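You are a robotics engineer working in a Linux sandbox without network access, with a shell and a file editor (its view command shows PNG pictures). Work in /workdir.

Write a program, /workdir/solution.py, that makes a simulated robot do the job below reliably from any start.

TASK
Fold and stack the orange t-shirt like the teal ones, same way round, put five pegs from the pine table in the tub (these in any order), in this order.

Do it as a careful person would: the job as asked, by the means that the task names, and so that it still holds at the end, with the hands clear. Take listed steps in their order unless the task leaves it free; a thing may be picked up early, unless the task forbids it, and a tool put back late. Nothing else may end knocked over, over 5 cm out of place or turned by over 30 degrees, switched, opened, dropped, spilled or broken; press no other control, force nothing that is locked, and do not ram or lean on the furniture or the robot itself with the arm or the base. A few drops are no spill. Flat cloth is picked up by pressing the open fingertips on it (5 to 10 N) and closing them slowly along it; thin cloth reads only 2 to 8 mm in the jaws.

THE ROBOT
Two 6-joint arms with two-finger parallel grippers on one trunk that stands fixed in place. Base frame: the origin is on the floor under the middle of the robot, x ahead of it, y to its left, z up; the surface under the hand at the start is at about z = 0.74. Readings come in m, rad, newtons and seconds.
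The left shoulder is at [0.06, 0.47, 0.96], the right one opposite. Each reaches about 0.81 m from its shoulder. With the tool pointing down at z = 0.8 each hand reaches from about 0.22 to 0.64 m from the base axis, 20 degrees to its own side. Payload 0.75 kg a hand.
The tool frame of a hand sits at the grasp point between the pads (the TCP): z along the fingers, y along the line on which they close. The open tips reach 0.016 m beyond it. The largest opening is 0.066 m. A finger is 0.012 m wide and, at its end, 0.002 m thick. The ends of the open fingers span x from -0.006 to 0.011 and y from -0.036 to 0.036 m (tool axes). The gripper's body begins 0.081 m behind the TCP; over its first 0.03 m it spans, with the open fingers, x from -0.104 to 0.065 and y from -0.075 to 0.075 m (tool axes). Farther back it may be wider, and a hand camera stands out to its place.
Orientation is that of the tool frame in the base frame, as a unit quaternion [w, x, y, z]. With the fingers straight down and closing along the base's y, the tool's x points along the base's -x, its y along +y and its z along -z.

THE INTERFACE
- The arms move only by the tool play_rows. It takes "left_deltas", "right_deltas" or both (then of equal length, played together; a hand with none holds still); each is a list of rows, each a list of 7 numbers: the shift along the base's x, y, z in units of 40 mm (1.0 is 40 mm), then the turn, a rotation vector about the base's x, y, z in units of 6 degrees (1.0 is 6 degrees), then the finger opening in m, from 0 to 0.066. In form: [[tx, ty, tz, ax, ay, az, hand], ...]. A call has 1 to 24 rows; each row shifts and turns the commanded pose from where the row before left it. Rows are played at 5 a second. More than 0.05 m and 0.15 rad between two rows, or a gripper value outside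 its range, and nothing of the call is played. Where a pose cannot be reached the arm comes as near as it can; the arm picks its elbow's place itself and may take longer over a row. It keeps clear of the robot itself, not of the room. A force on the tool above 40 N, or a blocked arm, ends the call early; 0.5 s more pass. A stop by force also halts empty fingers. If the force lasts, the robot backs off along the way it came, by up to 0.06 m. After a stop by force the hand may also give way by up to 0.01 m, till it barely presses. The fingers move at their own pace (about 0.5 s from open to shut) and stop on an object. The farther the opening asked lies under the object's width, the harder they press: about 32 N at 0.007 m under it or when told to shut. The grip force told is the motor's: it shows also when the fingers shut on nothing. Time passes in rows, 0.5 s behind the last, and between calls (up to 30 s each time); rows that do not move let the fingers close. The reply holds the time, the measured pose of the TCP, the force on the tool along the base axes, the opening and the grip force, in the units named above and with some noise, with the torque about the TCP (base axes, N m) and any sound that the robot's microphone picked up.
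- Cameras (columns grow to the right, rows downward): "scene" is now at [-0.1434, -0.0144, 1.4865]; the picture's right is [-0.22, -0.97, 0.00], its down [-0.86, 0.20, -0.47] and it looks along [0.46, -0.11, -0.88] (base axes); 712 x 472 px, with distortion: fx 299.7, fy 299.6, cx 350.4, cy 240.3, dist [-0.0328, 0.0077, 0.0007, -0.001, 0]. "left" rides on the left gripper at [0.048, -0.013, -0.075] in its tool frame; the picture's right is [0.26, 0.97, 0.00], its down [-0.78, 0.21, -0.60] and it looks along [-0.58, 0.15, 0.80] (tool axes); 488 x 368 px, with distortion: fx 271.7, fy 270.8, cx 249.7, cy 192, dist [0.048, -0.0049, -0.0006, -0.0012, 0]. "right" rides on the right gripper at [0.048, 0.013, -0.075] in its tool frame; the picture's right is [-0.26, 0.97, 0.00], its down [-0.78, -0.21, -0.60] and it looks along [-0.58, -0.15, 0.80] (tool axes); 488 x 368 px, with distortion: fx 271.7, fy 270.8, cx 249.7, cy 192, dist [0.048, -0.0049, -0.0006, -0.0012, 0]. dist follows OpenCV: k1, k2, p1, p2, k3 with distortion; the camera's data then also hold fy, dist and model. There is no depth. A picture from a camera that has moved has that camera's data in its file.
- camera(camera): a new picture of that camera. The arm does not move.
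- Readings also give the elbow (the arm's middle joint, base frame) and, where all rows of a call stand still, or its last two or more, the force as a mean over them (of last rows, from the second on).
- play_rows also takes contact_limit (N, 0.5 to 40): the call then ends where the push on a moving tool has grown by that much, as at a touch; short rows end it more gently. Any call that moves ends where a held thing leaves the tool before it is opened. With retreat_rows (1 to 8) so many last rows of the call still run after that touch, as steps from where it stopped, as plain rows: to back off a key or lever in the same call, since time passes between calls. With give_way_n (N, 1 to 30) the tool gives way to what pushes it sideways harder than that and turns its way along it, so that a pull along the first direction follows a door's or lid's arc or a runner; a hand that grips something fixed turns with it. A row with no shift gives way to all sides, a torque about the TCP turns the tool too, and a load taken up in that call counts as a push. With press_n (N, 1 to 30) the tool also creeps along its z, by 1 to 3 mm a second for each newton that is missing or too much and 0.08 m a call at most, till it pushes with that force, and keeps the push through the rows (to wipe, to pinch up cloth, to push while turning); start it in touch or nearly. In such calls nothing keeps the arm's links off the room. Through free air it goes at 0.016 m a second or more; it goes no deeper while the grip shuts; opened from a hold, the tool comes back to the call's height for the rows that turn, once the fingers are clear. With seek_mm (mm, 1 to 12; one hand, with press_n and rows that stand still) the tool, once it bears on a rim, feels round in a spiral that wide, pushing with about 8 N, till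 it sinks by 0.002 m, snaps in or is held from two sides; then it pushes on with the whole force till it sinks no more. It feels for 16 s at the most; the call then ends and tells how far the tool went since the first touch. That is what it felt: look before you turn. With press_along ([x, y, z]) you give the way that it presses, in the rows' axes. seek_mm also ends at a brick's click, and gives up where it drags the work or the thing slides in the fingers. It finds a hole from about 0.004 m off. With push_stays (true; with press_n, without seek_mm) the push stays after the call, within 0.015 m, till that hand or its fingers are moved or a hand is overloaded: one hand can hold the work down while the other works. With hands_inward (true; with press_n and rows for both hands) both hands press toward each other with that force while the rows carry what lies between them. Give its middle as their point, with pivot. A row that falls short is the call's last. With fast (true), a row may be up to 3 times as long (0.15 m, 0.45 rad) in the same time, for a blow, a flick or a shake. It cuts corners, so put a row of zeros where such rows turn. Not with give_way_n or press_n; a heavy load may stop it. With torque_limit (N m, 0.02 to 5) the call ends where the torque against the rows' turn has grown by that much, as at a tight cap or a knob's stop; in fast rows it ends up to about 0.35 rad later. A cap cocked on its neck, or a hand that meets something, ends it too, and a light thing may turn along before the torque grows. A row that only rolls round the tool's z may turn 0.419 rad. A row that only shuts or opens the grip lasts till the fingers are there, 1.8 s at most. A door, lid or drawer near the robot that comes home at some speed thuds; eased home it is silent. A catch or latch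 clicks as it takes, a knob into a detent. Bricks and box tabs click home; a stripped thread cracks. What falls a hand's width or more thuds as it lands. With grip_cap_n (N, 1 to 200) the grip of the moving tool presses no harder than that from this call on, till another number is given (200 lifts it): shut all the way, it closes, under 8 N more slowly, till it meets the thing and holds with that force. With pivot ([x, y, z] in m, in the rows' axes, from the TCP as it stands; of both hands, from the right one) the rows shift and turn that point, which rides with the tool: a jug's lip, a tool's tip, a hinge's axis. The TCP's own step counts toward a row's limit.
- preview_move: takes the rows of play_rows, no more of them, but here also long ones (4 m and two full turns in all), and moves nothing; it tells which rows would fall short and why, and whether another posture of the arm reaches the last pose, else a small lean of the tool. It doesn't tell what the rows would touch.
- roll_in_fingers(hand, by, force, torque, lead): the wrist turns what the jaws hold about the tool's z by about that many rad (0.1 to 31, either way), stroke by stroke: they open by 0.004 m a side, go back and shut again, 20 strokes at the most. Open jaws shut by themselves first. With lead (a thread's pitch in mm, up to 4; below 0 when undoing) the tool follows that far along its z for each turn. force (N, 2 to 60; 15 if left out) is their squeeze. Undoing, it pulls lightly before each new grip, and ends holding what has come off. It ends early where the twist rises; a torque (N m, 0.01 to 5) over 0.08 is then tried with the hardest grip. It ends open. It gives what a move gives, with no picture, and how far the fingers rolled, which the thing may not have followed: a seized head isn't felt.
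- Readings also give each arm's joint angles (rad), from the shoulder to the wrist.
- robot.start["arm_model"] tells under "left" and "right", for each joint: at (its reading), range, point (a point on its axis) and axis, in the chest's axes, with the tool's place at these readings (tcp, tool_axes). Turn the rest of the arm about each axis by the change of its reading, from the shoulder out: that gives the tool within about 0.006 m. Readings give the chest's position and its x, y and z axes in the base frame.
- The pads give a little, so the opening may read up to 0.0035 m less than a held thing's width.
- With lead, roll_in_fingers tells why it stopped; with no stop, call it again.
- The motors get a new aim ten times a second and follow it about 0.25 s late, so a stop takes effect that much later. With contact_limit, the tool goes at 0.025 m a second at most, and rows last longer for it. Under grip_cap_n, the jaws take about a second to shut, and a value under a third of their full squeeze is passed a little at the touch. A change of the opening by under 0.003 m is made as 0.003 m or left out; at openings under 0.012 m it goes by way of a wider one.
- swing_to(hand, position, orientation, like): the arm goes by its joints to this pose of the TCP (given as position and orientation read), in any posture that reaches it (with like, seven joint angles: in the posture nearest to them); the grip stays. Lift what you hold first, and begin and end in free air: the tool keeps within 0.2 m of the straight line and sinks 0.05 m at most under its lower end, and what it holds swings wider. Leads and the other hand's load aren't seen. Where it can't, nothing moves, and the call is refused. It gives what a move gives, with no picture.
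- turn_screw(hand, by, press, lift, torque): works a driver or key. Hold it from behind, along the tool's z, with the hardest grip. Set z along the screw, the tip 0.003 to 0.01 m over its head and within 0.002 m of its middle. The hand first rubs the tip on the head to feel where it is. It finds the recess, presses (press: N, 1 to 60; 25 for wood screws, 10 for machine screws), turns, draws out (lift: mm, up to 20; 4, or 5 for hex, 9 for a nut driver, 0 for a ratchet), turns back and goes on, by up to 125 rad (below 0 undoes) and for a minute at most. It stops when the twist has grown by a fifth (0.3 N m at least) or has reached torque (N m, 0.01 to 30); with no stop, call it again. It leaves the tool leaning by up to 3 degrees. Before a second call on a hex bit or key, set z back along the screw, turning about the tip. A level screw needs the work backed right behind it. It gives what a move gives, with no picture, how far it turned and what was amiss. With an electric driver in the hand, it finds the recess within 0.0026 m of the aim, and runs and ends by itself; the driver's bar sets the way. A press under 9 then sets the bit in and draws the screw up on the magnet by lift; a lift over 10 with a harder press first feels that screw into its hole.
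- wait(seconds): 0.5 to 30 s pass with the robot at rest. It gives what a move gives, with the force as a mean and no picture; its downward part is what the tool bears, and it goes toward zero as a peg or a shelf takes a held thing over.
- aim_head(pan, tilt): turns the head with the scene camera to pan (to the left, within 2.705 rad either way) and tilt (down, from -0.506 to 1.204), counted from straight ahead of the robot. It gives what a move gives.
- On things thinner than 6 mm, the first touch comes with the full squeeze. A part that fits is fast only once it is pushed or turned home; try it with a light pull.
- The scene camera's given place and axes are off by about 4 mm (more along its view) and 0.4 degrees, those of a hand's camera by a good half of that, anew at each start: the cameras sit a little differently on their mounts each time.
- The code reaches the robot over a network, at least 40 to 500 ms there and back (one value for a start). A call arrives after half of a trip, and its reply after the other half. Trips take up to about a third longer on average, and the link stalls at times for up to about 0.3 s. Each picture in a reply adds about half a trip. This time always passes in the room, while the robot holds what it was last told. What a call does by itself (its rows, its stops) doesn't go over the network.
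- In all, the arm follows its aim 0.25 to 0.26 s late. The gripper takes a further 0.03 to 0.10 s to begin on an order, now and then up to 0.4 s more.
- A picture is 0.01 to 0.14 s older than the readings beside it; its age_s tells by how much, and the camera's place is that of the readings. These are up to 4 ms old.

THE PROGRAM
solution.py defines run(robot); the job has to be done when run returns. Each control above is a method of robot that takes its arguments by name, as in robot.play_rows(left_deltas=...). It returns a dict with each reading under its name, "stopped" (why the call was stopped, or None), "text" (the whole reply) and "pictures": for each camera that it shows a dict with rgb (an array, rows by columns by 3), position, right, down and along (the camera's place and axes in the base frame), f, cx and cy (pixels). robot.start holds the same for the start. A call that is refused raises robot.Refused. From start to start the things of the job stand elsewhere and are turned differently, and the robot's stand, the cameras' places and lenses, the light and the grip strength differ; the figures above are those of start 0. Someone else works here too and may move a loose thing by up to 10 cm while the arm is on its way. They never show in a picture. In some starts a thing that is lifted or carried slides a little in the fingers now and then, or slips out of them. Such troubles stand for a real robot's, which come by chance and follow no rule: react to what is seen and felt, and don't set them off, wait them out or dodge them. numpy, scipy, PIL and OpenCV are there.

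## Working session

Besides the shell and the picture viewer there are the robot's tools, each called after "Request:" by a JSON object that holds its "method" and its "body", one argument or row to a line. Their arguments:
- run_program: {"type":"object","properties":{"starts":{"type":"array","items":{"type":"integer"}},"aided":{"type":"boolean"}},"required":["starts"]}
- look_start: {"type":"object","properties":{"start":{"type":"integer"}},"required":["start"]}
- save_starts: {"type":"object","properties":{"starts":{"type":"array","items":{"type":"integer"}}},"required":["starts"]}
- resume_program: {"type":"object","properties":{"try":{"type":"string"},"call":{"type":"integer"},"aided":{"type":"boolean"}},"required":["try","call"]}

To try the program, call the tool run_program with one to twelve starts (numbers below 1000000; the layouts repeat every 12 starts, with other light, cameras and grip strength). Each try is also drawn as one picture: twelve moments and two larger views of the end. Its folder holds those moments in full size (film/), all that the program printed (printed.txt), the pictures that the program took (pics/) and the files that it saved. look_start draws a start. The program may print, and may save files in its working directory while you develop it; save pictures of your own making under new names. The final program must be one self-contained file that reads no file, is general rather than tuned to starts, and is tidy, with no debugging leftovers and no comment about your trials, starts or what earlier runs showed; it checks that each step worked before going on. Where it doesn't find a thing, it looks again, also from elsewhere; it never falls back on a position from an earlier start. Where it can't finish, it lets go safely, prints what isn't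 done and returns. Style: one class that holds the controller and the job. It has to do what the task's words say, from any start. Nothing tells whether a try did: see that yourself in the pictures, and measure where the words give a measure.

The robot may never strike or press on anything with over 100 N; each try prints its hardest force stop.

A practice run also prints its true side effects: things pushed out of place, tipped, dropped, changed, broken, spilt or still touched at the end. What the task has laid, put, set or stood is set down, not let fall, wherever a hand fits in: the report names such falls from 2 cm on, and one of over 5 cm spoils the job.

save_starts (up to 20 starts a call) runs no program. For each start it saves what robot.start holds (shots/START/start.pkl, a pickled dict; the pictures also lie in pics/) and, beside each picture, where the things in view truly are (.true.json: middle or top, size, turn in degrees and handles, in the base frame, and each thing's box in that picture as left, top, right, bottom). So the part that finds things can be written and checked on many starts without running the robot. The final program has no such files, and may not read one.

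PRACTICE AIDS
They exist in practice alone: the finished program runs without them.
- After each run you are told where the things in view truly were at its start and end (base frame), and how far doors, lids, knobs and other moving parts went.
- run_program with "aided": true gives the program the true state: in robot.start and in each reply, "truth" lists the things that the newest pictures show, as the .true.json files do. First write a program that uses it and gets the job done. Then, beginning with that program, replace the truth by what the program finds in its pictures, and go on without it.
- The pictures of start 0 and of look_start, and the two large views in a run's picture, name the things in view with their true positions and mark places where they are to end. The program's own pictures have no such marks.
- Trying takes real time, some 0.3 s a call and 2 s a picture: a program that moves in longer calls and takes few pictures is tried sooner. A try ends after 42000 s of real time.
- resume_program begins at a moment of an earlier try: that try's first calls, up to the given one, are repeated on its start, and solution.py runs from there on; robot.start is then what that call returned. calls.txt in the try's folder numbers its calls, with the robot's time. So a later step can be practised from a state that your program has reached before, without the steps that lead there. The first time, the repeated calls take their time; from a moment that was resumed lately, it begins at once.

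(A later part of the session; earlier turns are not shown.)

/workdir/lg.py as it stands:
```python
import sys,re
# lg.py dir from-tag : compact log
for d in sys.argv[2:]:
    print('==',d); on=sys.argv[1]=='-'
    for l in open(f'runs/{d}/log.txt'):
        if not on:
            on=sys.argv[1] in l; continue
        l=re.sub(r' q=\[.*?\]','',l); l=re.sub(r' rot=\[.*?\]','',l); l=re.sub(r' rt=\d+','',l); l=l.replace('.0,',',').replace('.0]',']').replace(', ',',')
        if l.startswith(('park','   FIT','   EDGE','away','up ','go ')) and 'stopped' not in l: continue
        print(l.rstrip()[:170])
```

Request:
{"method": "run_program", "body": {
  "starts": [0,1,7,8,12,13,19,20,24,25,31,32],
  "aided": true
}}

```text
start 0: the program ran to its end; ended at 86 s after 52 calls; force stops 0; side effects: none; picture: runs/009_start0/film.png
truly, at the start (base frame, m): orange t-shirt middle [0.441, -0.265, 0.742], its own corners (two of the hem, then the upper outer ends) [[0.228, -0.454, 0.742], [0.193, -0.123, 0.742], [0.529, -0.001, 0.743], [0.582, -0.504, 0.743]], the middle of its top edge [0.643, -0.243, 0.742], 100% lying open; peg middle [0.304, 0.161, 0.748], turned 112.0 degrees; peg tub top [0.739, 0.26, 0.744], turned 75.0 degrees; peg middle [0.327, -0.06, 0.748], turned -169.0 degrees; peg middle [0.59, 0.117, 0.748], turned -60.0 degrees; peg middle [0.236, 0.002, 0.748], turned 89.0 degrees; peg middle [0.469, 0.12, 0.748], turned -23.0 degrees
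truly, at the end (base frame, m): orange t-shirt middle [0.34, -0.609, 0.801], its own corners (two of the hem, then the upper outer ends) [[0.456, -0.589, 0.794], [0.467, -0.621, 0.794], [0.345, -0.604, 0.782], [0.378, -0.618, 0.783]], the middle of its top edge [0.424, -0.601, 0.787], 23% lying open; peg middle [0.304, 0.161, 0.748], turned 112.0 degrees; peg middle [0.327, -0.06, 0.748], turned -169.0 degrees; peg middle [0.59, 0.117, 0.748], turned -60.0 degrees; peg middle [0.236, 0.002, 0.748], turned 89.0 degrees; peg middle [0.469, 0.12, 0.748], turned -23.0 degrees; folded teal t-shirt middle [0.356, -0.616, 0.771], turned -90.0 degrees; folded teal t-shirt middle [0.355, -0.613, 0.75], turned -93.0 degrees; tub middle [0.739, 0.26, 0.762], turned 75.0 degrees
solution.py:272: RuntimeWarning: All-NaN slice encountered
  return float(np.nan_to_num(np.nanmedian(d)))

start 1: the program ran to its end; ended at 97 s after 52 calls; force stops 0; side effects: none; picture: runs/009_start1/film.png
truly, at the start (base frame, m): orange t-shirt middle [0.441, -0.264, 0.742], its own corners (two of the hem, then the upper outer ends) [[0.228, -0.454, 0.742], [0.193, -0.123, 0.742], [0.529, -0.001, 0.743], [0.582, -0.503, 0.743]], the middle of its top edge [0.643, -0.243, 0.742], 100% lying open; peg middle [0.417, 0.182, 0.748], turned -141.0 degrees; peg tub top [0.699, 0.211, 0.744], turned -175.0 degrees; peg middle [0.51, 0.152, 0.748], turned 153.0 degrees; peg middle [0.346, -0.03, 0.748], turned -105.0 degrees; peg middle [0.472, 0.042, 0.748], turned -131.0 degrees; peg middle [0.368, 0.058, 0.748], turned -47.0 degrees
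truly, at the end (base frame, m): orange t-shirt middle [0.45, -0.273, 0.748], its own corners (two of the hem, then the upper outer ends) [[0.237, -0.38, 0.747], [0.239, -0.242, 0.746], [0.532, -0.259, 0.779], [0.551, -0.237, 0.755]], the middle of its top edge [0.64, -0.239, 0.742], 54% lying open; peg middle [0.417, 0.182, 0.748], turned -141.0 degrees; peg middle [0.51, 0.152, 0.748], turned 153.0 degrees; peg middle [0.346, -0.03, 0.748], turned -105.0 degrees; peg middle [0.472, 0.042, 0.748], turned -131.0 degrees; peg middle [0.368, 0.058, 0.748], turned -47.0 degrees; folded teal t-shirt middle [0.36, -0.651, 0.771], turned -80.0 degrees; folded teal t-shirt middle [0.36, -0.642, 0.75], turned -83.0 degrees; tub middle [0.699, 0.211, 0.762], turned -175.0 degrees
solution.py:272: RuntimeWarning: All-NaN slice encountered
  return float(np.nan_to_num(np.nanmedian(d)))

start 7: the program ran to its end; ended at 75 s after 51 calls; force stops 0; side effects: none; picture: runs/009_start7/film.png
truly, at the start (base frame, m): orange t-shirt middle [0.456, -0.265, 0.742], its own corners (two of the hem, then the upper outer ends) [[0.253, -0.466, 0.742], [0.201, -0.137, 0.742], [0.53, 0.002, 0.743], [0.609, -0.497, 0.743]], the middle of its top edge [0.656, -0.234, 0.742], 100% lying open; peg middle [0.279, -0.047, 0.748], turned 59.0 degrees; peg tub top [0.727, 0.302, 0.744], turned -100.0 degrees; peg middle [0.403, 0.048, 0.748], turned -93.0 degrees; peg middle [0.268, 0.188, 0.748], turned -10.0 degrees; peg middle [0.536, 0.031, 0.748], turned -4.0 degrees; peg middle [0.574, 0.121, 0.748], turned 94.0 degrees; tub middle [0.727, 0.302, 0.762], turned -100.0 degrees
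truly, at the end (base frame, m): orange t-shirt middle [0.35, -0.651, 0.804], its own corners (two of the hem, then the upper outer ends) [[0.466, -0.684, 0.789], [0.437, -0.758, 0.76], [0.338, -0.597, 0.782], [0.37, -0.635, 0.783]], the middle of its top edge [0.415, -0.601, 0.783], 22% lying open; peg middle [0.279, -0.047, 0.748], turned 59.0 degrees; peg tub top [0.727, 0.302, 0.744], turned -100.0 degrees; peg middle [0.403, 0.048, 0.748], turned -93.0 degrees; peg middle [0.268, 0.188, 0.748], turned -10.0 degrees; peg middle [0.536, 0.031, 0.748], turned -4.0 degrees; peg middle [0.574, 0.121, 0.748], turned 94.0 degrees; folded teal t-shirt middle [0.367, -0.649, 0.771], turned -97.0 degrees; folded teal t-shirt middle [0.365, -0.651, 0.75], turned -99.0 degrees; tub middle [0.727, 0.302, 0.762], turned -100.0 degrees
solution.py:272: RuntimeWarning: All-NaN slice encountered
  return float(np.nan_to_num(np.nanmedian(d)))

start 8: the program ran to its end; ended at 92 s after 51 calls; force stops 0; side effects: none; picture: runs/009_start8/film.png
truly, at the start (base frame, m): orange t-shirt middle [0.441, -0.265, 0.742], its own corners (two of the hem, then the upper outer ends) [[0.228, -0.454, 0.742], [0.193, -0.123, 0.742], [0.529, -0.001, 0.743], [0.582, -0.504, 0.743]], the middle of its top edge [0.643, -0.243, 0.742], 100% lying open; peg middle [0.479, 0.058, 0.748], turned 35.0 degrees; peg tub top [0.687, 0.298, 0.744], turned 105.0 degrees; peg middle [0.379, 0.184, 0.748], turned -112.0 degrees; peg middle [0.361, 0.087, 0.748], turned -169.0 degrees; peg middle [0.577, 0.062, 0.748], turned 154.0 degrees; peg middle [0.347, 0.01, 0.748], turned 170.0 degrees
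truly, at the end (base frame, m): orange t-shirt middle [0.315, -0.643, 0.798], its own corners (two of the hem, then the upper outer ends) [[0.389, -0.556, 0.794], [0.433, -0.652, 0.8], [0.306, -0.59, 0.813], [0.343, -0.653, 0.796]], the middle of its top edge [0.402, -0.591, 0.797], 25% lying open; peg middle [0.479, 0.058, 0.748], turned 35.0 degrees; peg tub top [0.687, 0.298, 0.744], turned 105.0 degrees; peg middle [0.379, 0.184, 0.748], turned -112.0 degrees; peg middle [0.361, 0.087, 0.748], turned -169.0 degrees; peg middle [0.577, 0.062, 0.748], turned 154.0 degrees; peg middle [0.347, 0.01, 0.748], turned 170.0 degrees; folded teal t-shirt middle [0.36, -0.629, 0.771], turned -72.0 degrees; folded teal t-shirt middle [0.358, -0.623, 0.75], turned -74.0 degrees; tub middle [0.687, 0.298, 0.762], turned 105.0 degrees

start 12: the program ran to its end; ended at 100 s after 50 calls; force stops 0; side effects: none; picture: runs/009_start12/film.png
truly, at the start (base frame, m): orange t-shirt middle [0.441, -0.265, 0.742], its own corners (two of the hem, then the upper outer ends) [[0.228, -0.454, 0.742], [0.193, -0.123, 0.742], [0.529, -0.001, 0.743], [0.582, -0.504, 0.743]], the middle of its top edge [0.643, -0.243, 0.742], 100% lying open; peg middle [0.304, 0.161, 0.748], turned 112.0 degrees; peg tub top [0.739, 0.26, 0.744], turned 75.0 degrees; peg middle [0.327, -0.06, 0.748], turned -169.0 degrees; peg middle [0.59, 0.117, 0.748], turned -60.0 degrees; peg middle [0.236, 0.002, 0.748], turned 89.0 degrees; peg middle [0.469, 0.12, 0.748], turned -23.0 degrees; tub middle [0.739, 0.26, 0.762], turned 75.0 degrees
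truly, at the end (base frame, m): orange t-shirt middle [0.332, -0.62, 0.801], its own corners (two of the hem, then the upper outer ends) [[0.438, -0.594, 0.793], [0.439, -0.629, 0.792], [0.362, -0.635, 0.784], [0.365, -0.653, 0.797]], the middle of its top edge [0.398, -0.636, 0.787], 22% lying open; peg middle [0.304, 0.161, 0.748], turned 112.0 degrees; peg middle [0.327, -0.06, 0.748], turned -169.0 degrees; peg middle [0.59, 0.117, 0.748], turned -60.0 degrees; peg middle [0.236, 0.002, 0.748], turned 89.0 degrees; peg middle [0.469, 0.12, 0.748], turned -23.0 degrees; folded teal t-shirt middle [0.356, -0.616, 0.771], turned -90.0 degrees; folded teal t-shirt middle [0.355, -0.613, 0.75], turned -93.0 degrees; tub middle [0.739, 0.26, 0.762], turned 75.0 degrees
solution.py:272: RuntimeWarning: All-NaN slice encountered
  return float(np.nan_to_num(np.nanmedian(d)))

start 13: the program ran to its end; ended at 95 s after 52 calls; force stops 0; side effects: none; picture: runs/009_start13/film.png
truly, at the start (base frame, m): orange t-shirt middle [0.441, -0.264, 0.742], its own corners (two of the hem, then the upper outer ends) [[0.228, -0.454, 0.742], [0.193, -0.123, 0.742], [0.529, -0.001, 0.743], [0.582, -0.503, 0.743]], the middle of its top edge [0.643, -0.243, 0.742], 100% lying open; peg middle [0.417, 0.182, 0.748], turned -141.0 degrees; peg tub top [0.699, 0.211, 0.744], turned -175.0 degrees; peg middle [0.51, 0.152, 0.748], turned 153.0 degrees; peg middle [0.346, -0.03, 0.748], turned -105.0 degrees; peg middle [0.472, 0.042, 0.748], turned -131.0 degrees; peg middle [0.368, 0.058, 0.748], turned -47.0 degrees; tub middle [0.699, 0.211, 0.762], turned -175.0 degrees
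truly, at the end (base frame, m): orange t-shirt middle [0.354, -0.644, 0.799], its own corners (two of the hem, then the upper outer ends) [[0.459, -0.559, 0.798], [0.466, -0.617, 0.789], [0.38, -0.607, 0.792], [0.372, -0.674, 0.787]], the middle of its top edge [0.444, -0.637, 0.783], 24% lying open; peg middle [0.417, 0.182, 0.748], turned -141.0 degrees; peg middle [0.51, 0.152, 0.748], turned 153.0 degrees; peg middle [0.346, -0.03, 0.748], turned -105.0 degrees; peg middle [0.472, 0.042, 0.748], turned -131.0 degrees; peg middle [0.368, 0.058, 0.748], turned -47.0 degrees; folded teal t-shirt middle [0.36, -0.651, 0.771], turned -80.0 degrees; folded teal t-shirt middle [0.36, -0.642, 0.75], turned -83.0 degrees; tub middle [0.699, 0.211, 0.762], turned -175.0 degrees
solution.py:272: RuntimeWarning: All-NaN slice encountered
  return float(np.nan_to_num(np.nanmedian(d)))

start 19: the program ran to its end; ended at 85 s after 52 calls; force stops 0; side effects: none; picture: runs/009_start19/film.png
truly, at the start (base frame, m): orange t-shirt middle [0.456, -0.265, 0.742], its own corners (two of the hem, then the upper outer ends) [[0.253, -0.466, 0.742], [0.201, -0.137, 0.742], [0.53, 0.002, 0.743], [0.609, -0.497, 0.743]], the middle of its top edge [0.656, -0.234, 0.742], 100% lying open; peg middle [0.279, -0.047, 0.748], turned 59.0 degrees; peg tub top [0.727, 0.302, 0.744], turned -100.0 degrees; peg middle [0.403, 0.048, 0.748], turned -93.0 degrees; peg middle [0.268, 0.188, 0.748], turned -10.0 degrees; peg middle [0.536, 0.031, 0.748], turned -4.0 degrees; peg middle [0.574, 0.121, 0.748], turned 94.0 degrees; tub middle [0.727, 0.302, 0.762], turned -100.0 degrees
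truly, at the end (base frame, m): orange t-shirt middle [0.379, -0.636, 0.802], its own corners (two of the hem, then the upper outer ends) [[0.405, -0.584, 0.786], [0.35, -0.65, 0.794], [0.436, -0.64, 0.791], [0.424, -0.695, 0.789]], the middle of its top edge [0.488, -0.65, 0.763], 25% lying open; peg middle [0.279, -0.047, 0.748], turned 59.0 degrees; peg tub top [0.727, 0.302, 0.744], turned -100.0 degrees; peg middle [0.403, 0.048, 0.748], turned -93.0 degrees; peg middle [0.268, 0.188, 0.748], turned -10.0 degrees; peg middle [0.536, 0.031, 0.748], turned -4.0 degrees; peg middle [0.574, 0.121, 0.748], turned 94.0 degrees; folded teal t-shirt middle [0.367, -0.649, 0.771], turned -97.0 degrees; folded teal t-shirt middle [0.365, -0.651, 0.75], turned -99.0 degrees; tub middle [0.727, 0.302, 0.762], turned -100.0 degrees

start 20: the program ran to its end; ended at 92 s after 51 calls; force stops 0; side effects: none; picture: runs/009_start20/film.png
truly, at the start (base frame, m): orange t-shirt middle [0.441, -0.265, 0.742], its own corners (two of the hem, then the upper outer ends) [[0.228, -0.454, 0.742], [0.193, -0.123, 0.742], [0.529, -0.001, 0.743], [0.582, -0.504, 0.743]], the middle of its top edge [0.643, -0.243, 0.742], 100% lying open; peg middle [0.479, 0.058, 0.748], turned 35.0 degrees; peg tub top [0.687, 0.298, 0.744], turned 105.0 degrees; peg middle [0.379, 0.184, 0.748], turned -112.0 degrees; peg middle [0.361, 0.087, 0.748], turned -169.0 degrees; peg middle [0.577, 0.062, 0.748], turned 154.0 degrees; peg middle [0.347, 0.01, 0.748], turned 170.0 degrees
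truly, at the end (base frame, m): orange t-shirt middle [0.345, -0.62, 0.795], its own corners (two of the hem, then the upper outer ends) [[0.436, -0.555, 0.798], [0.385, -0.709, 0.787], [0.341, -0.58, 0.803], [0.369, -0.475, 0.741]], the middle of its top edge [0.42, -0.574, 0.8], 28% lying open; peg middle [0.479, 0.058, 0.748], turned 35.0 degrees; peg tub top [0.687, 0.298, 0.744], turned 105.0 degrees; peg middle [0.379, 0.184, 0.748], turned -112.0 degrees; peg middle [0.361, 0.087, 0.748], turned -169.0 degrees; peg middle [0.577, 0.062, 0.748], turned 154.0 degrees; peg middle [0.347, 0.01, 0.748], turned 170.0 degrees; folded teal t-shirt middle [0.36, -0.629, 0.771], turned -72.0 degrees; folded teal t-shirt middle [0.358, -0.623, 0.75], turned -74.0 degrees; tub middle [0.687, 0.298, 0.762], turned 105.0 degrees

start 24: the program ran to its end; ended at 91 s after 50 calls; force stops 0; side effects: orange tee is still touched; picture: runs/009_start24/film.png
truly, at the start (base frame, m): orange t-shirt middle [0.441, -0.265, 0.742], its own corners (two of the hem, then the upper outer ends) [[0.228, -0.454, 0.742], [0.193, -0.123, 0.742], [0.529, -0.001, 0.743], [0.582, -0.504, 0.743]], the middle of its top edge [0.643, -0.243, 0.742], 100% lying open; peg middle [0.304, 0.161, 0.748], turned 112.0 degrees; peg tub top [0.739, 0.26, 0.744], turned 75.0 degrees; peg middle [0.327, -0.06, 0.748], turned -169.0 degrees; peg middle [0.59, 0.117, 0.748], turned -60.0 degrees; peg middle [0.236, 0.002, 0.748], turned 89.0 degrees; peg middle [0.469, 0.12, 0.748], turned -23.0 degrees
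truly, at the end (base frame, m): orange t-shirt middle [0.266, -0.578, 0.777], its own corners (two of the hem, then the upper outer ends) [[0.185, -0.546, 0.747], [0.176, -0.453, 0.757], [0.338, -0.586, 0.803], [0.311, -0.538, 0.763]], the middle of its top edge [0.391, -0.522, 0.776], 34% lying open; peg middle [0.304, 0.161, 0.748], turned 112.0 degrees; peg middle [0.327, -0.06, 0.748], turned -169.0 degrees; peg middle [0.59, 0.117, 0.748], turned -60.0 degrees; peg middle [0.236, 0.002, 0.748], turned 89.0 degrees; peg middle [0.469, 0.12, 0.748], turned -23.0 degrees; folded teal t-shirt middle [0.355, -0.651, 0.771], turned -62.0 degrees; folded teal t-shirt middle [0.35, -0.634, 0.75], turned -73.0 degrees; tub middle [0.739, 0.26, 0.762], turned 75.0 degrees
solution.py:272: RuntimeWarning: All-NaN slice encountered
  return float(np.nan_to_num(np.nanmedian(d)))

start 25: the program ran to its end; ended at 86 s after 51 calls; force stops 0; side effects: none; picture: runs/009_start25/film.png
truly, at the start (base frame, m): orange t-shirt middle [0.441, -0.265, 0.742], its own corners (two of the hem, then the upper outer ends) [[0.228, -0.454, 0.742], [0.193, -0.123, 0.742], [0.529, -0.001, 0.743], [0.582, -0.504, 0.743]], the middle of its top edge [0.643, -0.243, 0.742], 100% lying open; peg middle [0.417, 0.182, 0.748], turned -141.0 degrees; peg tub top [0.699, 0.21, 0.744], turned -175.0 degrees; peg middle [0.51, 0.151, 0.748], turned 153.0 degrees; peg middle [0.346, -0.03, 0.748], turned -105.0 degrees; peg middle [0.472, 0.042, 0.748], turned -131.0 degrees; peg middle [0.368, 0.057, 0.748], turned -48.0 degrees
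truly, at the end (base frame, m): orange t-shirt middle [0.572, -0.243, 0.754], its own corners (two of the hem, then the upper outer ends) [[0.552, -0.24, 0.762], [0.536, -0.255, 0.773], [0.653, -0.261, 0.774], [0.645, -0.232, 0.751]], the middle of its top edge [0.716, -0.246, 0.742], 35% lying open; peg middle [0.417, 0.182, 0.748], turned -141.0 degrees; peg middle [0.51, 0.151, 0.748], turned 153.0 degrees; peg middle [0.346, -0.03, 0.748], turned -105.0 degrees; peg middle [0.472, 0.042, 0.748], turned -131.0 degrees; peg middle [0.368, 0.057, 0.748], turned -48.0 degrees; folded teal t-shirt middle [0.36, -0.651, 0.771], turned -80.0 degrees; folded teal t-shirt middle [0.36, -0.642, 0.75], turned -83.0 degrees; tub middle [0.699, 0.21, 0.762], turned -175.0 degrees

start 31: the program ran to its end; ended at 90 s after 51 calls; force stops 0; side effects: none; picture: runs/009_start31/film.png
truly, at the start (base frame, m): orange t-shirt middle [0.456, -0.265, 0.742], its own corners (two of the hem, then the upper outer ends) [[0.253, -0.466, 0.742], [0.201, -0.137, 0.742], [0.53, 0.002, 0.743], [0.609, -0.497, 0.743]], the middle of its top edge [0.656, -0.234, 0.742], 100% lying open; peg middle [0.279, -0.047, 0.748], turned 59.0 degrees; peg tub top [0.727, 0.302, 0.744], turned -100.0 degrees; peg middle [0.403, 0.048, 0.748], turned -93.0 degrees; peg middle [0.268, 0.188, 0.748], turned -10.0 degrees; peg middle [0.536, 0.031, 0.748], turned -4.0 degrees; peg middle [0.574, 0.121, 0.748], turned 94.0 degrees; tub middle [0.727, 0.302, 0.762], turned -100.0 degrees
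truly, at the end (base frame, m): orange t-shirt middle [0.373, -0.651, 0.794], its own corners (two of the hem, then the upper outer ends) [[0.401, -0.634, 0.803], [0.335, -0.651, 0.8], [0.417, -0.699, 0.793], [0.4, -0.659, 0.795]], the middle of its top edge [0.49, -0.683, 0.765], 31% lying open; peg middle [0.279, -0.047, 0.748], turned 59.0 degrees; peg tub top [0.727, 0.302, 0.744], turned -100.0 degrees; peg middle [0.403, 0.048, 0.748], turned -93.0 degrees; peg middle [0.268, 0.188, 0.748], turned -10.0 degrees; peg middle [0.536, 0.031, 0.748], turned -4.0 degrees; peg middle [0.574, 0.121, 0.748], turned 94.0 degrees; folded teal t-shirt middle [0.367, -0.649, 0.771], turned -97.0 degrees; folded teal t-shirt middle [0.365, -0.651, 0.75], turned -99.0 degrees; tub middle [0.727, 0.302, 0.762], turned -100.0 degrees

start 32: the program ran to its end; ended at 100 s after 54 calls; force stops 0; side effects: none; picture: runs/009_start32/film.png
truly, at the start (base frame, m): orange t-shirt middle [0.441, -0.264, 0.742], its own corners (two of the hem, then the upper outer ends) [[0.228, -0.454, 0.742], [0.193, -0.123, 0.742], [0.529, -0.001, 0.743], [0.582, -0.503, 0.743]], the middle of its top edge [0.643, -0.243, 0.742], 100% lying open; peg middle [0.479, 0.058, 0.748], turned 35.0 degrees; peg tub top [0.687, 0.298, 0.744], turned 105.0 degrees; peg middle [0.379, 0.184, 0.748], turned -112.0 degrees; peg middle [0.361, 0.087, 0.748], turned -169.0 degrees; peg middle [0.577, 0.063, 0.748], turned 154.0 degrees; peg middle [0.347, 0.01, 0.748], turned 170.0 degrees
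truly, at the end (base frame, m): orange t-shirt middle [0.345, -0.597, 0.79], its own corners (two of the hem, then the upper outer ends) [[0.46, -0.593, 0.802], [0.397, -0.495, 0.786], [0.393, -0.569, 0.795], [0.376, -0.561, 0.799]], the middle of its top edge [0.436, -0.532, 0.772], 27% lying open; peg middle [0.479, 0.058, 0.748], turned 35.0 degrees; peg tub top [0.687, 0.298, 0.744], turned 105.0 degrees; peg middle [0.379, 0.184, 0.748], turned -112.0 degrees; peg middle [0.361, 0.087, 0.748], turned -169.0 degrees; peg middle [0.577, 0.063, 0.748], turned 154.0 degrees; peg middle [0.347, 0.01, 0.748], turned 170.0 degrees; folded teal t-shirt middle [0.352, -0.637, 0.771], turned -73.0 degrees; folded teal t-shirt middle [0.357, -0.624, 0.75], turned -74.0 degrees; tub middle [0.687, 0.298, 0.762], turned 105.0 degrees
```

```bash
cd /workdir; A=""; for i in 0 1 7 8 12 13 19 20 24 25 31 32; do A="$A 009_start$i:-1"; done; python mont.py pics/m.png r 4 $A; python -c "
import cv2; i=cv2.imread('pics/m.png'); cv2.imwrite('pics/m.png',cv2.resize(i,None,fx=0.8,fy=0.8,interpolation=cv2.INTER_AREA))"; A=""; for i in 0 1 7 8 12 13 19 20 24 25 31 32; do A="$A 009_start$i:3"; done; BOX=0.35,0.78,-0.48,-0.05 RES=0.0016 python mont.py pics/m2.png o 6 $A
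```

```text
(no output)
```

View /workdir/pics/m.png

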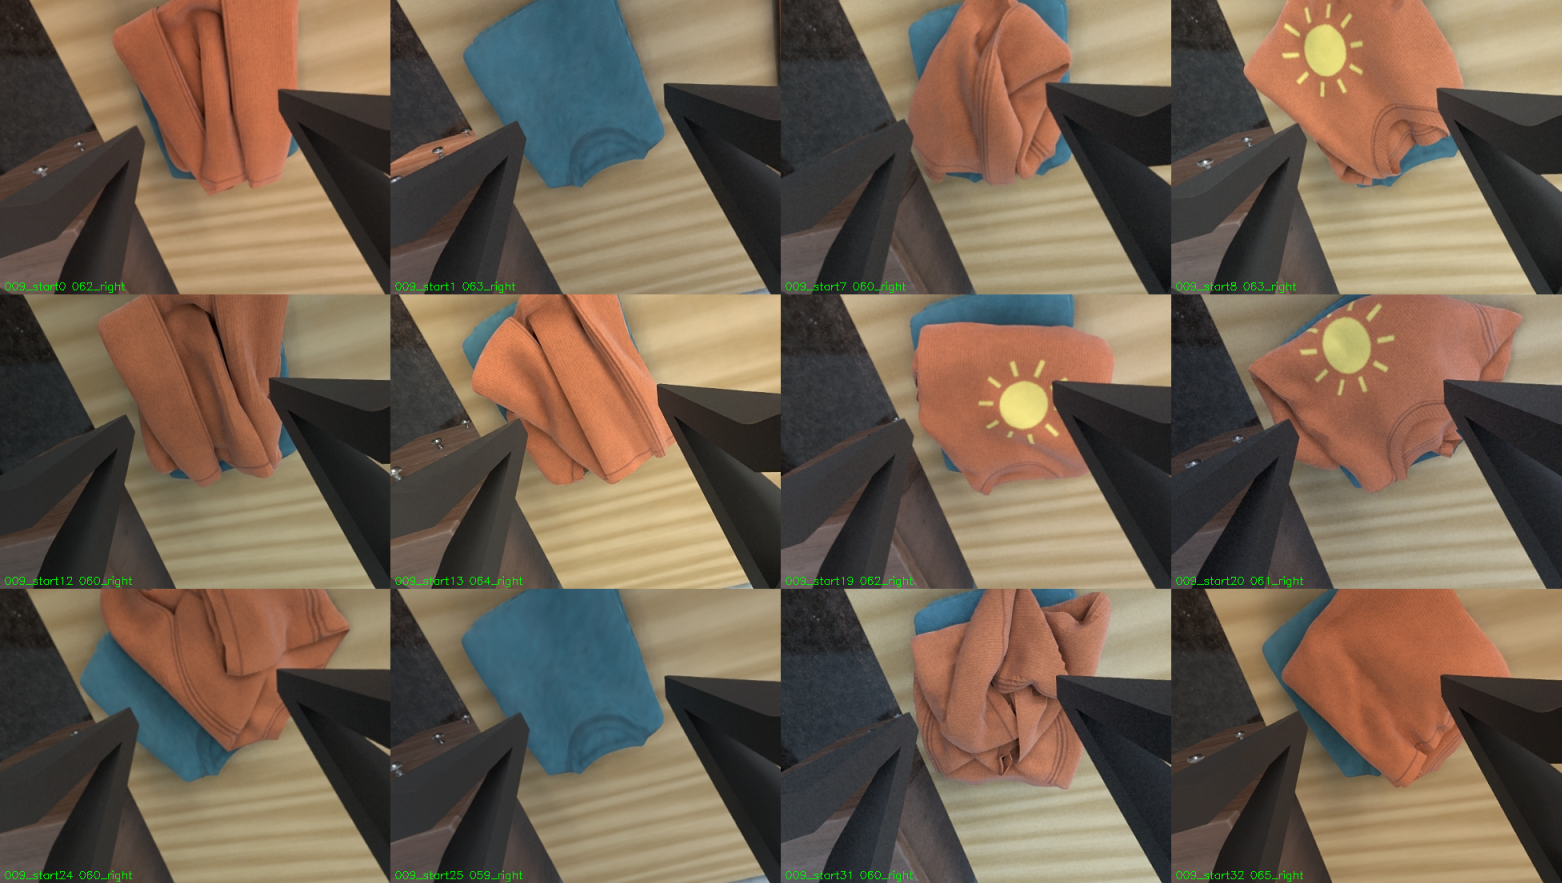

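View /workdir/pics/m2.png

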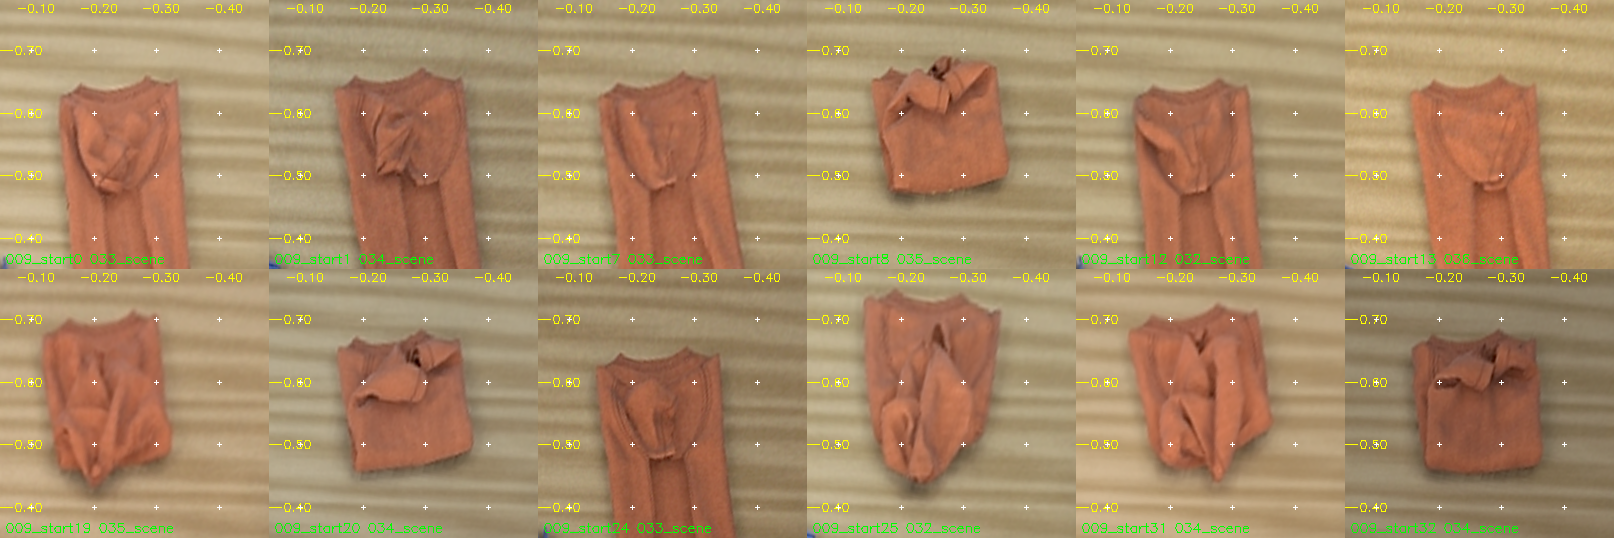

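```bash
cd /workdir; python mont.py pics/m.png l 5 009_start19:0,1,2,3,4 009_start8:0,1,2,3,4 009_start32:0,1,2,3,4;  python -c "
import cv2,numpy as np; i=cv2.imread('pics/m.png'); T=[[i[r*368+120:r*368+368,c*488+100:c*488+400][::-1,::-1] for c in range(5)] for r in range(3)]; cv2.imwrite('pics/m.png',np.vstack([np.hstack(t) for t in T]))"; Z=0.78 BOX=0.15,0.75,-0.85,-0.1 RES=0.0024 python mont.py pics/m2.png o 5 009_start19:4:  009_start8:4: 009_start32:4:; for i in 0 1 7 12 13 24 8; do python lg.py 'EDGE L' 009_start$i | sed -n '1,6p' | grep -v roll | cut -c1-150; done
```

```text
== 009_start0
above    t=34.3 r tip=[0.2109,-0.2743,0.7824] err=[0,-3,10] F=[-0.4,-2.6,5.4] o=0.0296 g=0.2
down     t=35.7 r tip=[0.211,-0.2713,0.7437] err=[1,-1,15] F=[0.5,-4.1,22.8] o=0.0296 g=0.1
more     t=36.5 r tip=[0.211,-0.2713,0.7437] err=[1,-1,12] F=[0,-3.8,18.5] o=0.0296 g=0.2
close    t=42.1 r tip=[0.2107,-0.2705,0.7436] err=[0,-1,12] F=[-0.9,-1.4,13.4] o=0.0025 g=4.9
== 009_start1
above    t=44.8 r tip=[0.2319,-0.3181,0.7823] err=[4,-1,10] F=[3.4,1.7,6.9] o=0.0202 g=0.0
down     t=46.3 r tip=[0.2295,-0.3164,0.7401] err=[4,0,11] F=[4.3,2.6,9.9] o=0.0202 g=0.1
more     t=47.3 r tip=[0.2295,-0.3162,0.7397] err=[4,0,11] F=[4,0,18.9] o=0.0203 g=0.4
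close    t=53.0 r tip=[0.2291,-0.316,0.7398] err=[4,1,11] F=[3.5,-1.1,15] o=0.0011 g=1.9
== 009_start7
above    t=33.5 r tip=[0.222,-0.3082,0.783] err=[2,2,11] F=[0.7,-0.3,5.1] o=0.0299 g=0.2
down     t=34.8 r tip=[0.2203,-0.3093,0.7421] err=[1,2,13] F=[2,0.7,23.5] o=0.0293 g=0.1
more     t=35.7 r tip=[0.2203,-0.3094,0.742] err=[1,2,11] F=[3.9,2.7,15.7] o=0.0293 g=0.0
close    t=36.7 r tip=[0.2202,-0.3077,0.742] err=[1,3,11] F=[4.2,7.6,8.6] o=0.0 g=23.3
== 009_start12
above    t=40.4 r tip=[0.2052,-0.2688,0.7814] err=[-1,-3,9] F=[-1.8,-2.9,5.1] o=0.0301 g=0.0
down     t=42.0 r tip=[0.2042,-0.2679,0.7421] err=[-3,-4,12] F=[-5.8,-9.9,21.2] o=0.0291 g=0.1
close    t=47.9 r tip=[0.2046,-0.2603,0.7418] err=[-2,4,12] F=[-6.5,2.6,14.6] o=0.004 g=4.5
open     t=51.3 r tip=[0.2397,-0.2659,0.7762] err=[-0,0,0] F=[-2.7,-3.4,-1.8] o=0.0201 g=0.0
== 009_start13
above    t=41.4 r tip=[0.2194,-0.3082,0.7801] err=[3,-0,8] F=[4.1,1.9,6.6] o=0.0199 g=0.0
down     t=42.9 r tip=[0.2169,-0.3066,0.7401] err=[3,2,8] F=[4.2,1.8,9.7] o=0.0199 g=0.1
more     t=43.8 r tip=[0.2169,-0.3065,0.7401] err=[3,2,9] F=[4.6,1.1,9.7] o=0.0199 g=0.2
more     t=44.7 r tip=[0.2169,-0.3066,0.7399] err=[3,2,10] F=[2.9,1.5,13.1] o=0.0199 g=0.4
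close    t=46.2 r tip=[0.2168,-0.3057,0.7397] err=[3,2,10] F=[5.2,1.1,15] o=0.0 g=20.2
== 009_start24
above    t=42.1 r tip=[0.2084,-0.2876,0.7848] err=[-1,-0,13] F=[0.6,-1.2,6] o=0.0297 g=0.0
down     t=43.9 r tip=[0.2097,-0.2858,0.7417] err=[0,1,15] F=[2.7,-0.2,21.4] o=0.029 g=0.1
close    t=46.5 r tip=[0.2096,-0.2847,0.7415] err=[0,3,15] F=[0,2.5,20.4] o=0.0 g=23.2
open     t=50.0 r tip=[0.234,-0.2882,0.776] err=[-0,0,0] F=[0.2,-1.4,0.1] o=0.0199 g=0.0
== 009_start8
above    t=38.6 r tip=[0.238,-0.306,0.7837] err=[1,-1,12] F=[2.7,1,5.6] o=0.0306 g=0.1
down     t=40.6 r tip=[0.2374,-0.3031,0.7426] err=[2,1,15] F=[-5.1,-4.3,22] o=0.0291 g=1.9
more     t=41.4 r tip=[0.2372,-0.3032,0.7428] err=[2,1,13] F=[-2.4,-3.2,16.7] o=0.029 g=1.2
close    t=43.2 r tip=[0.2374,-0.3035,0.7428] err=[2,1,13] F=[-1.9,-1.8,13.6] o=0.0034 g=30.9
```

View /workdir/pics/m.png

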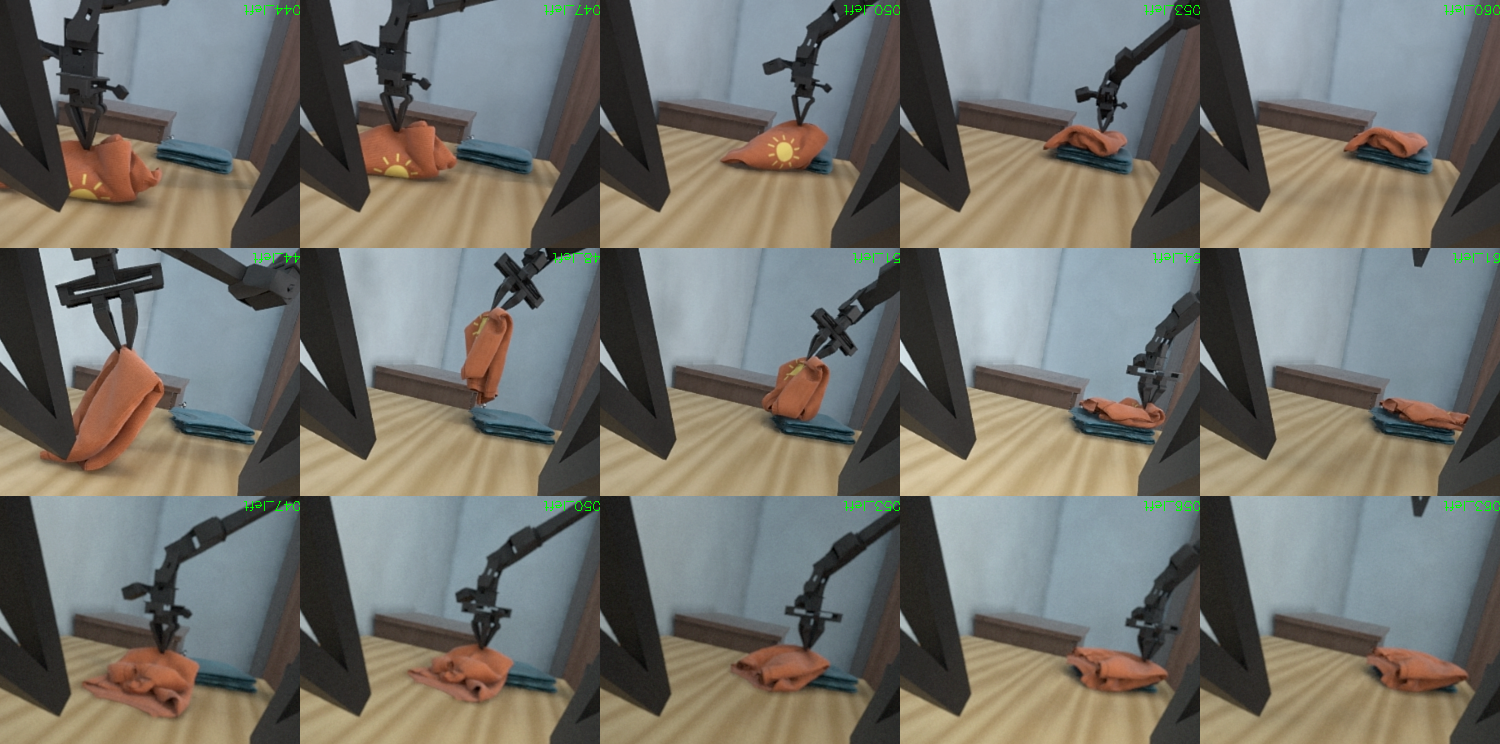

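View /workdir/pics/m2.png

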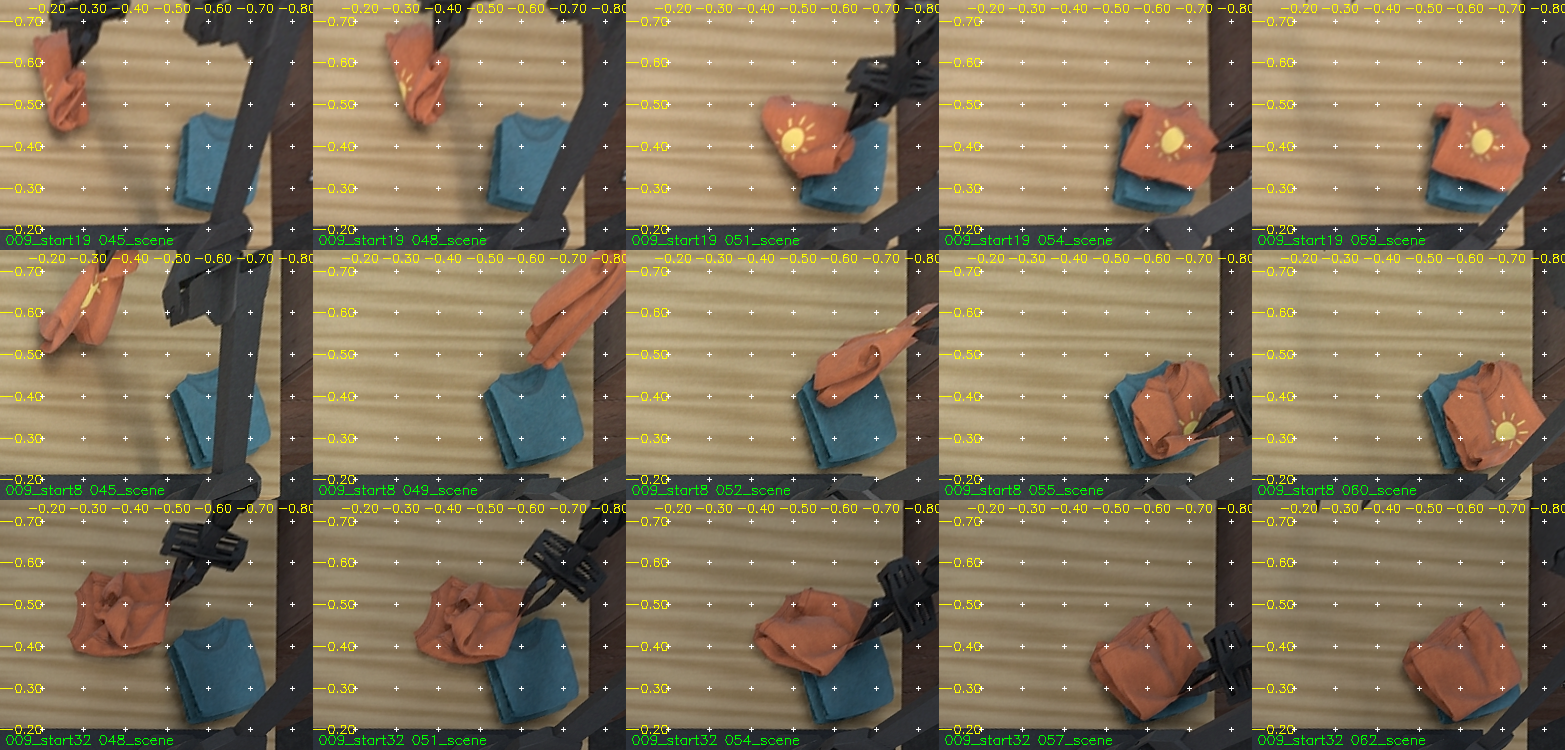

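```bash
cd /workdir; sed -n '22,32p' runs/009_start0/calls.txt | cut -c1-330; for i in 0 1 12 24; do grep -A7 'EDGE L' runs/009_start$i/log.txt | tail -4 | sed 's/ q=\[[^]]*\]//' | cut -c1-330; done;  for i in 0 1 7 12 13 24 8 19 20 25 31 32; do echo $i $(grep 'SHIRT left' runs/009_start$i/log.txt | cut -c15-70) $(grep 'SHIRT half' runs/009_start$i/log.txt | grep -o 'top [0-9.]*') $(grep 'SHIRT end' runs/009_start$i/log.txt | grep -o 'top [0-9.]*'); done
```

```text
22 42.1 s play_rows
23 44.5 s play_rows
24 45.9 s play_rows
25 47.1 s play_rows
26 48.9 s play_rows
27 49.0 s camera
28 50.7 s play_rows
29 54.3 s play_rows
30 55.9 s play_rows
31 61.6 s play_rows
32 61.7 s camera
close    t=42.1 rt=395 r tip=[0.2107, -0.2705, 0.7436] err=[0.0, -1.0, 12.0] rot=[1.0, -0.6, -0.5] F=[-0.9, -1.4, 13.4] o=0.0025 g=4.9 
roll     t=44.5 rt=436 r tip=[0.3363, -0.2595, 0.7903] err=[-279.0, -22.0, 25.0] rot=[-1.4, 14.5, 0.2] F=[2.5, 2.0, -0.5] o=0.0 g=24.8 stopped in row 7 (right hand): the held thing left the tool; the commanded pose is now the measured one
open     t=45.9 rt=438 r tip=[0.3368, -0.2606, 0.7906] err=[0.0, -1.0, 0.0] rot=[-0.3, -0.1, -0.1] F=[2.7, 1.8, -0.1] o=0.0199 g=0.1 
away     t=47.1 rt=439 r tip=[0.3068, -0.2631, 0.8454] err=[0.0, -1.0, -5.0] rot=[-0.7, 0.9, -0.3] F=[11.2, 9.4, -4.3] o=0.0199 g=0.1 
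close    t=53.0 rt=461 r tip=[0.2291, -0.316, 0.7398] err=[4.0, 1.0, 11.0] rot=[1.2, -0.8, -0.5] F=[3.5, -1.1, 15.0] o=0.0011 g=1.9 
roll     t=56.6 rt=481 r tip=[0.6201, -0.2471, 0.7656] err=[-8.0, -1.0, 1.0] rot=[0.7, 1.1, 0.1] F=[-16.6, -6.1, 3.6] o=0.0002 g=0.1 
open     t=57.8 rt=482 r tip=[0.6228, -0.2469, 0.7654] err=[-5.0, -1.0, 0.0] rot=[0.6, 0.5, 0.2] F=[-30.5, -11.5, 1.5] o=0.0202 g=0.1 
away     t=59.1 rt=483 r tip=[0.5961, -0.2542, 0.8296] err=[-2.0, -3.0, -20.0] rot=[0.2, 1.9, 0.1] F=[30.3, 10.7, -2.2] o=0.0202 g=0.0 
roll     t=50.0 rt=380 r tip=[0.2397, -0.266, 0.7762] err=[-371.0, -33.0, 11.0] rot=[-3.4, 21.0, 0.2] F=[-2.3, -3.9, -1.6] o=0.0 g=17.8 stopped in row 4 (right hand): the held thing left the tool; the commanded pose is now the measured one
open     t=51.3 rt=381 r tip=[0.2397, -0.2659, 0.7762] err=[-0.0, 0.0, 0.0] rot=[-0.0, -0.0, -0.1] F=[-2.7, -3.4, -1.8] o=0.0201 g=0.0 
away     t=52.9 rt=383 r tip=[0.2119, -0.269, 0.8468] err=[2.0, -1.0, -3.0] rot=[-0.5, 0.9, -0.2] F=[9.2, 9.1, -2.1] o=0.0201 g=0.1 
park     t=55.0 rt=386 r tip=[0.2603, -0.4767, 1.0168] err=[0.0, 3.0, -3.0] rot=[0.3, 0.5, 0.3] F=[-2.0, 0.6, -7.9] o=0.0201 g=0.2 
roll     t=48.6 rt=339 r tip=[0.2343, -0.2884, 0.776] err=[-377.0, -54.0, 11.0] rot=[-3.8, 20.5, 0.1] F=[-2.1, -2.7, 0.7] o=0.0 g=24.1 stopped in row 3 (right hand): the held thing left the tool; the commanded pose is now the measured one
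open     t=50.0 rt=341 r tip=[0.234, -0.2882, 0.776] err=[-0.0, 0.0, 0.0] rot=[-0.1, -0.0, 0.0] F=[0.2, -1.4, 0.1] o=0.0199 g=0.0 
away     t=51.8 rt=343 r tip=[0.2056, -0.2929, 0.847] err=[1.0, -1.0, -3.0] rot=[-0.5, 0.8, 0.1] F=[9.2, 9.0, -2.3] o=0.0199 g=0.0 
park     t=53.9 rt=345 r tip=[0.2622, -0.4755, 1.0179] err=[2.0, 5.0, -2.0] rot=[0.5, 0.1, 0.7] F=[-6.3, 0.2, -7.6] o=0.0199 g=0.2 
0 own [[0.027, -0.077, 0.006], [0.012, 0.071, 0.007], [0.3 top 0.789 top 0.831
1 own [[-0.001, -0.062, 0.007], [0.026, 0.077, 0.006], [0. top 0.783 top 0.782
7 own [[0.031, -0.074, 0.006], [0.026, 0.094, 0.007], [0.3 top 0.786 top 0.855
12 own [[0.03, -0.078, 0.006], [0.018, 0.067, 0.007], [0.37 top 0.784 top 0.842
13 own [[0.014, -0.07, 0.007], [0.034, 0.081, 0.015], [0.37 top 0.768 top 0.841
24 own [[0.027, -0.066, 0.006], [0.026, 0.077, 0.006], [0.3 top 0.779 top 0.818
8 own [[0.0, -0.052, 0.007], [0.015, 0.091, 0.012], [0.347 top 0.794 top 0.828
19 own [[0.016, -0.06, 0.007], [0.01, 0.072, 0.007], [0.364 top 0.805 top 0.839
20 own [[-0.0, -0.042, 0.011], [0.016, 0.097, 0.01], [0.357 top 0.795 top 0.839
25 own [[-0.004, -0.048, 0.008], [0.022, 0.085, 0.01], [0.3 top 0.795 top 0.795
31 own [[-0.003, -0.042, 0.007], [0.013, 0.109, 0.006], [0. top 0.803 top 0.838
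32 own [[0.022, -0.074, 0.007], [0.016, 0.068, 0.006], [0.3 top 0.801 top 0.82
```

```bash
cd /workdir; python mont.py pics/m.png r 3 008_start7:-1 008_start24:-1 008_start25:-1 009_start19:0 009_start8:0 009_start32:0; for i in 0 1 7 12 13 24 8 19 20 25 31 32; do echo $i $(grep -E 'SHIRT (start|right|left)' runs/009_start$i/log.txt | grep -oE 'neck \[[^]]*\] top [0-9.]*' | sed 's/neck//; s/, 0.002//'); done; grep -h -B12 'SHIRT left' runs/009_start1/log.txt | sed 's/ q=\[[^]]*\]//' | cut -c1-170
```

```text
0 [0.44, -0.007] top 0.747 [0.439, -0.008] top 0.768 [0.443, -0.005] top 0.788
1 [0.426, 0.004] top 0.747 [0.427, -0.002] top 0.764 [0.43, 0.004] top 0.783
7 [0.446, -0.001] top 0.749 [0.447, -0.0] top 0.768 [0.452, -0.0] top 0.786
12 [0.441, -0.007] top 0.747 [0.439, -0.008] top 0.771 [0.446, -0.005] top 0.784
13 [0.438, 0.0] top 0.747 [0.438, -0.001] top 0.766 [0.441, -0.001] top 0.768
24 [0.442, -0.003] top 0.747 [0.441, -0.006] top 0.765 [0.447, -0.007] top 0.779
8 [0.424, 0.007] top 0.747 [0.424, 0.001] top 0.762 [0.425, 0.013] top 0.766
19 [0.432, -0.013] top 0.749 [0.432, -0.013] top 0.771 [0.438, -0.016] top 0.788
20 [0.427, 0.008] top 0.747 [0.426, 0.005] top 0.764 [0.429, 0.017] top 0.769
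25 [0.426, -0.002] top 0.747 [0.425, -0.008] top 0.77 [0.428, -0.01] top 0.774
31 [0.426, 0.006] top 0.749 [0.426, 0.0] top 0.768 [0.425, -0.0] top 0.778
32 [0.436, 0.002] top 0.747 [0.436, -0.001] top 0.765 [0.439, 0.015] top 0.789
away     t=19.8 rt=188 r tip=[0.5369, -0.2543, 0.8356] err=[-5.0, -1.0, -20.0] rot=[-0.4, 2.5, 0.0] F=[28.3, 20.5, -3.2] o=0.0124 g=0.0 
park     t=22.3 rt=191 r tip=[0.2656, -0.4798, 1.0269] err=[6.0, 0.0, 7.0] rot=[0.8, 0.2, 0.6] F=[9.8, -0.2, 4.9] o=0.0124 g=0.2 
   FIT [ 0.2174 -0.2935] 5.1 0.79 0.0021
   SHIRT right own [[-0.004, -0.089, 0.007], [-0.002, 0.17, 0.002], [0.342, 0.252, 0.002], [0.34, 0.015, 0.019]] neck [0.427, -0.002, 0.002] top 0.764 open 0.84 centre [0
above    t=26.5 rt=198 r tip=[0.4978, -0.0434, 0.7659] err=[-1.0, -2.0, 4.0] rot=[0.7, 0.8, -0.1] F=[2.6, 1.7, 3.4] o=0.0304 g=0.1 
down     t=27.8 rt=207 r tip=[0.4996, -0.0402, 0.7439] err=[1.0, -0.0, 15.0] rot=[1.4, 0.0, 0.1] F=[-6.3, -6.4, 13.7] o=0.0302 g=0.1 
close    t=33.5 rt=293 r tip=[0.5008, -0.04, 0.7429] err=[2.0, 0.0, 14.0] rot=[1.5, -0.3, 0.1] F=[2.1, 1.9, 12.7] o=0.0029 g=3.1 
arc      t=36.5 rt=333 r tip=[0.5365, -0.2681, 0.7591] err=[-5.0, 1.0, 3.0] rot=[0.3, -0.6, 0.1] F=[-9.3, -1.5, 4.3] o=0.0013 g=23.0 
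open     t=37.6 rt=346 r tip=[0.5367, -0.2683, 0.7587] err=[-5.0, 1.0, 3.0] rot=[0.4, -0.3, -0.4] F=[-5.0, -2.6, 5.7] o=0.0122 g=0.1 
away     t=39.7 rt=356 r tip=[0.5349, -0.2718, 0.8362] err=[-7.0, -3.0, -19.0] rot=[0.2, 2.3, -0.9] F=[-1.5, -0.1, -7.7] o=0.0122 g=0.0 
park     t=42.2 rt=359 r tip=[0.2641, -0.4779, 1.026] err=[4.0, 2.0, 6.0] rot=[1.4, 0.2, -0.0] F=[10.5, 1.0, 5.6] o=0.0122 g=0.0 
   FIT [ 0.2166 -0.3193] 10.1 0.72 0.0038
   SHIRT left own [[-0.001, -0.062, 0.007], [0.026, 0.077, 0.006], [0.319, 0.004, 0.039], [0.343, 0.023, 0.015]] neck [0.43, 0.004, 0.002] top 0.783 open 0.55 centre [0.2
```

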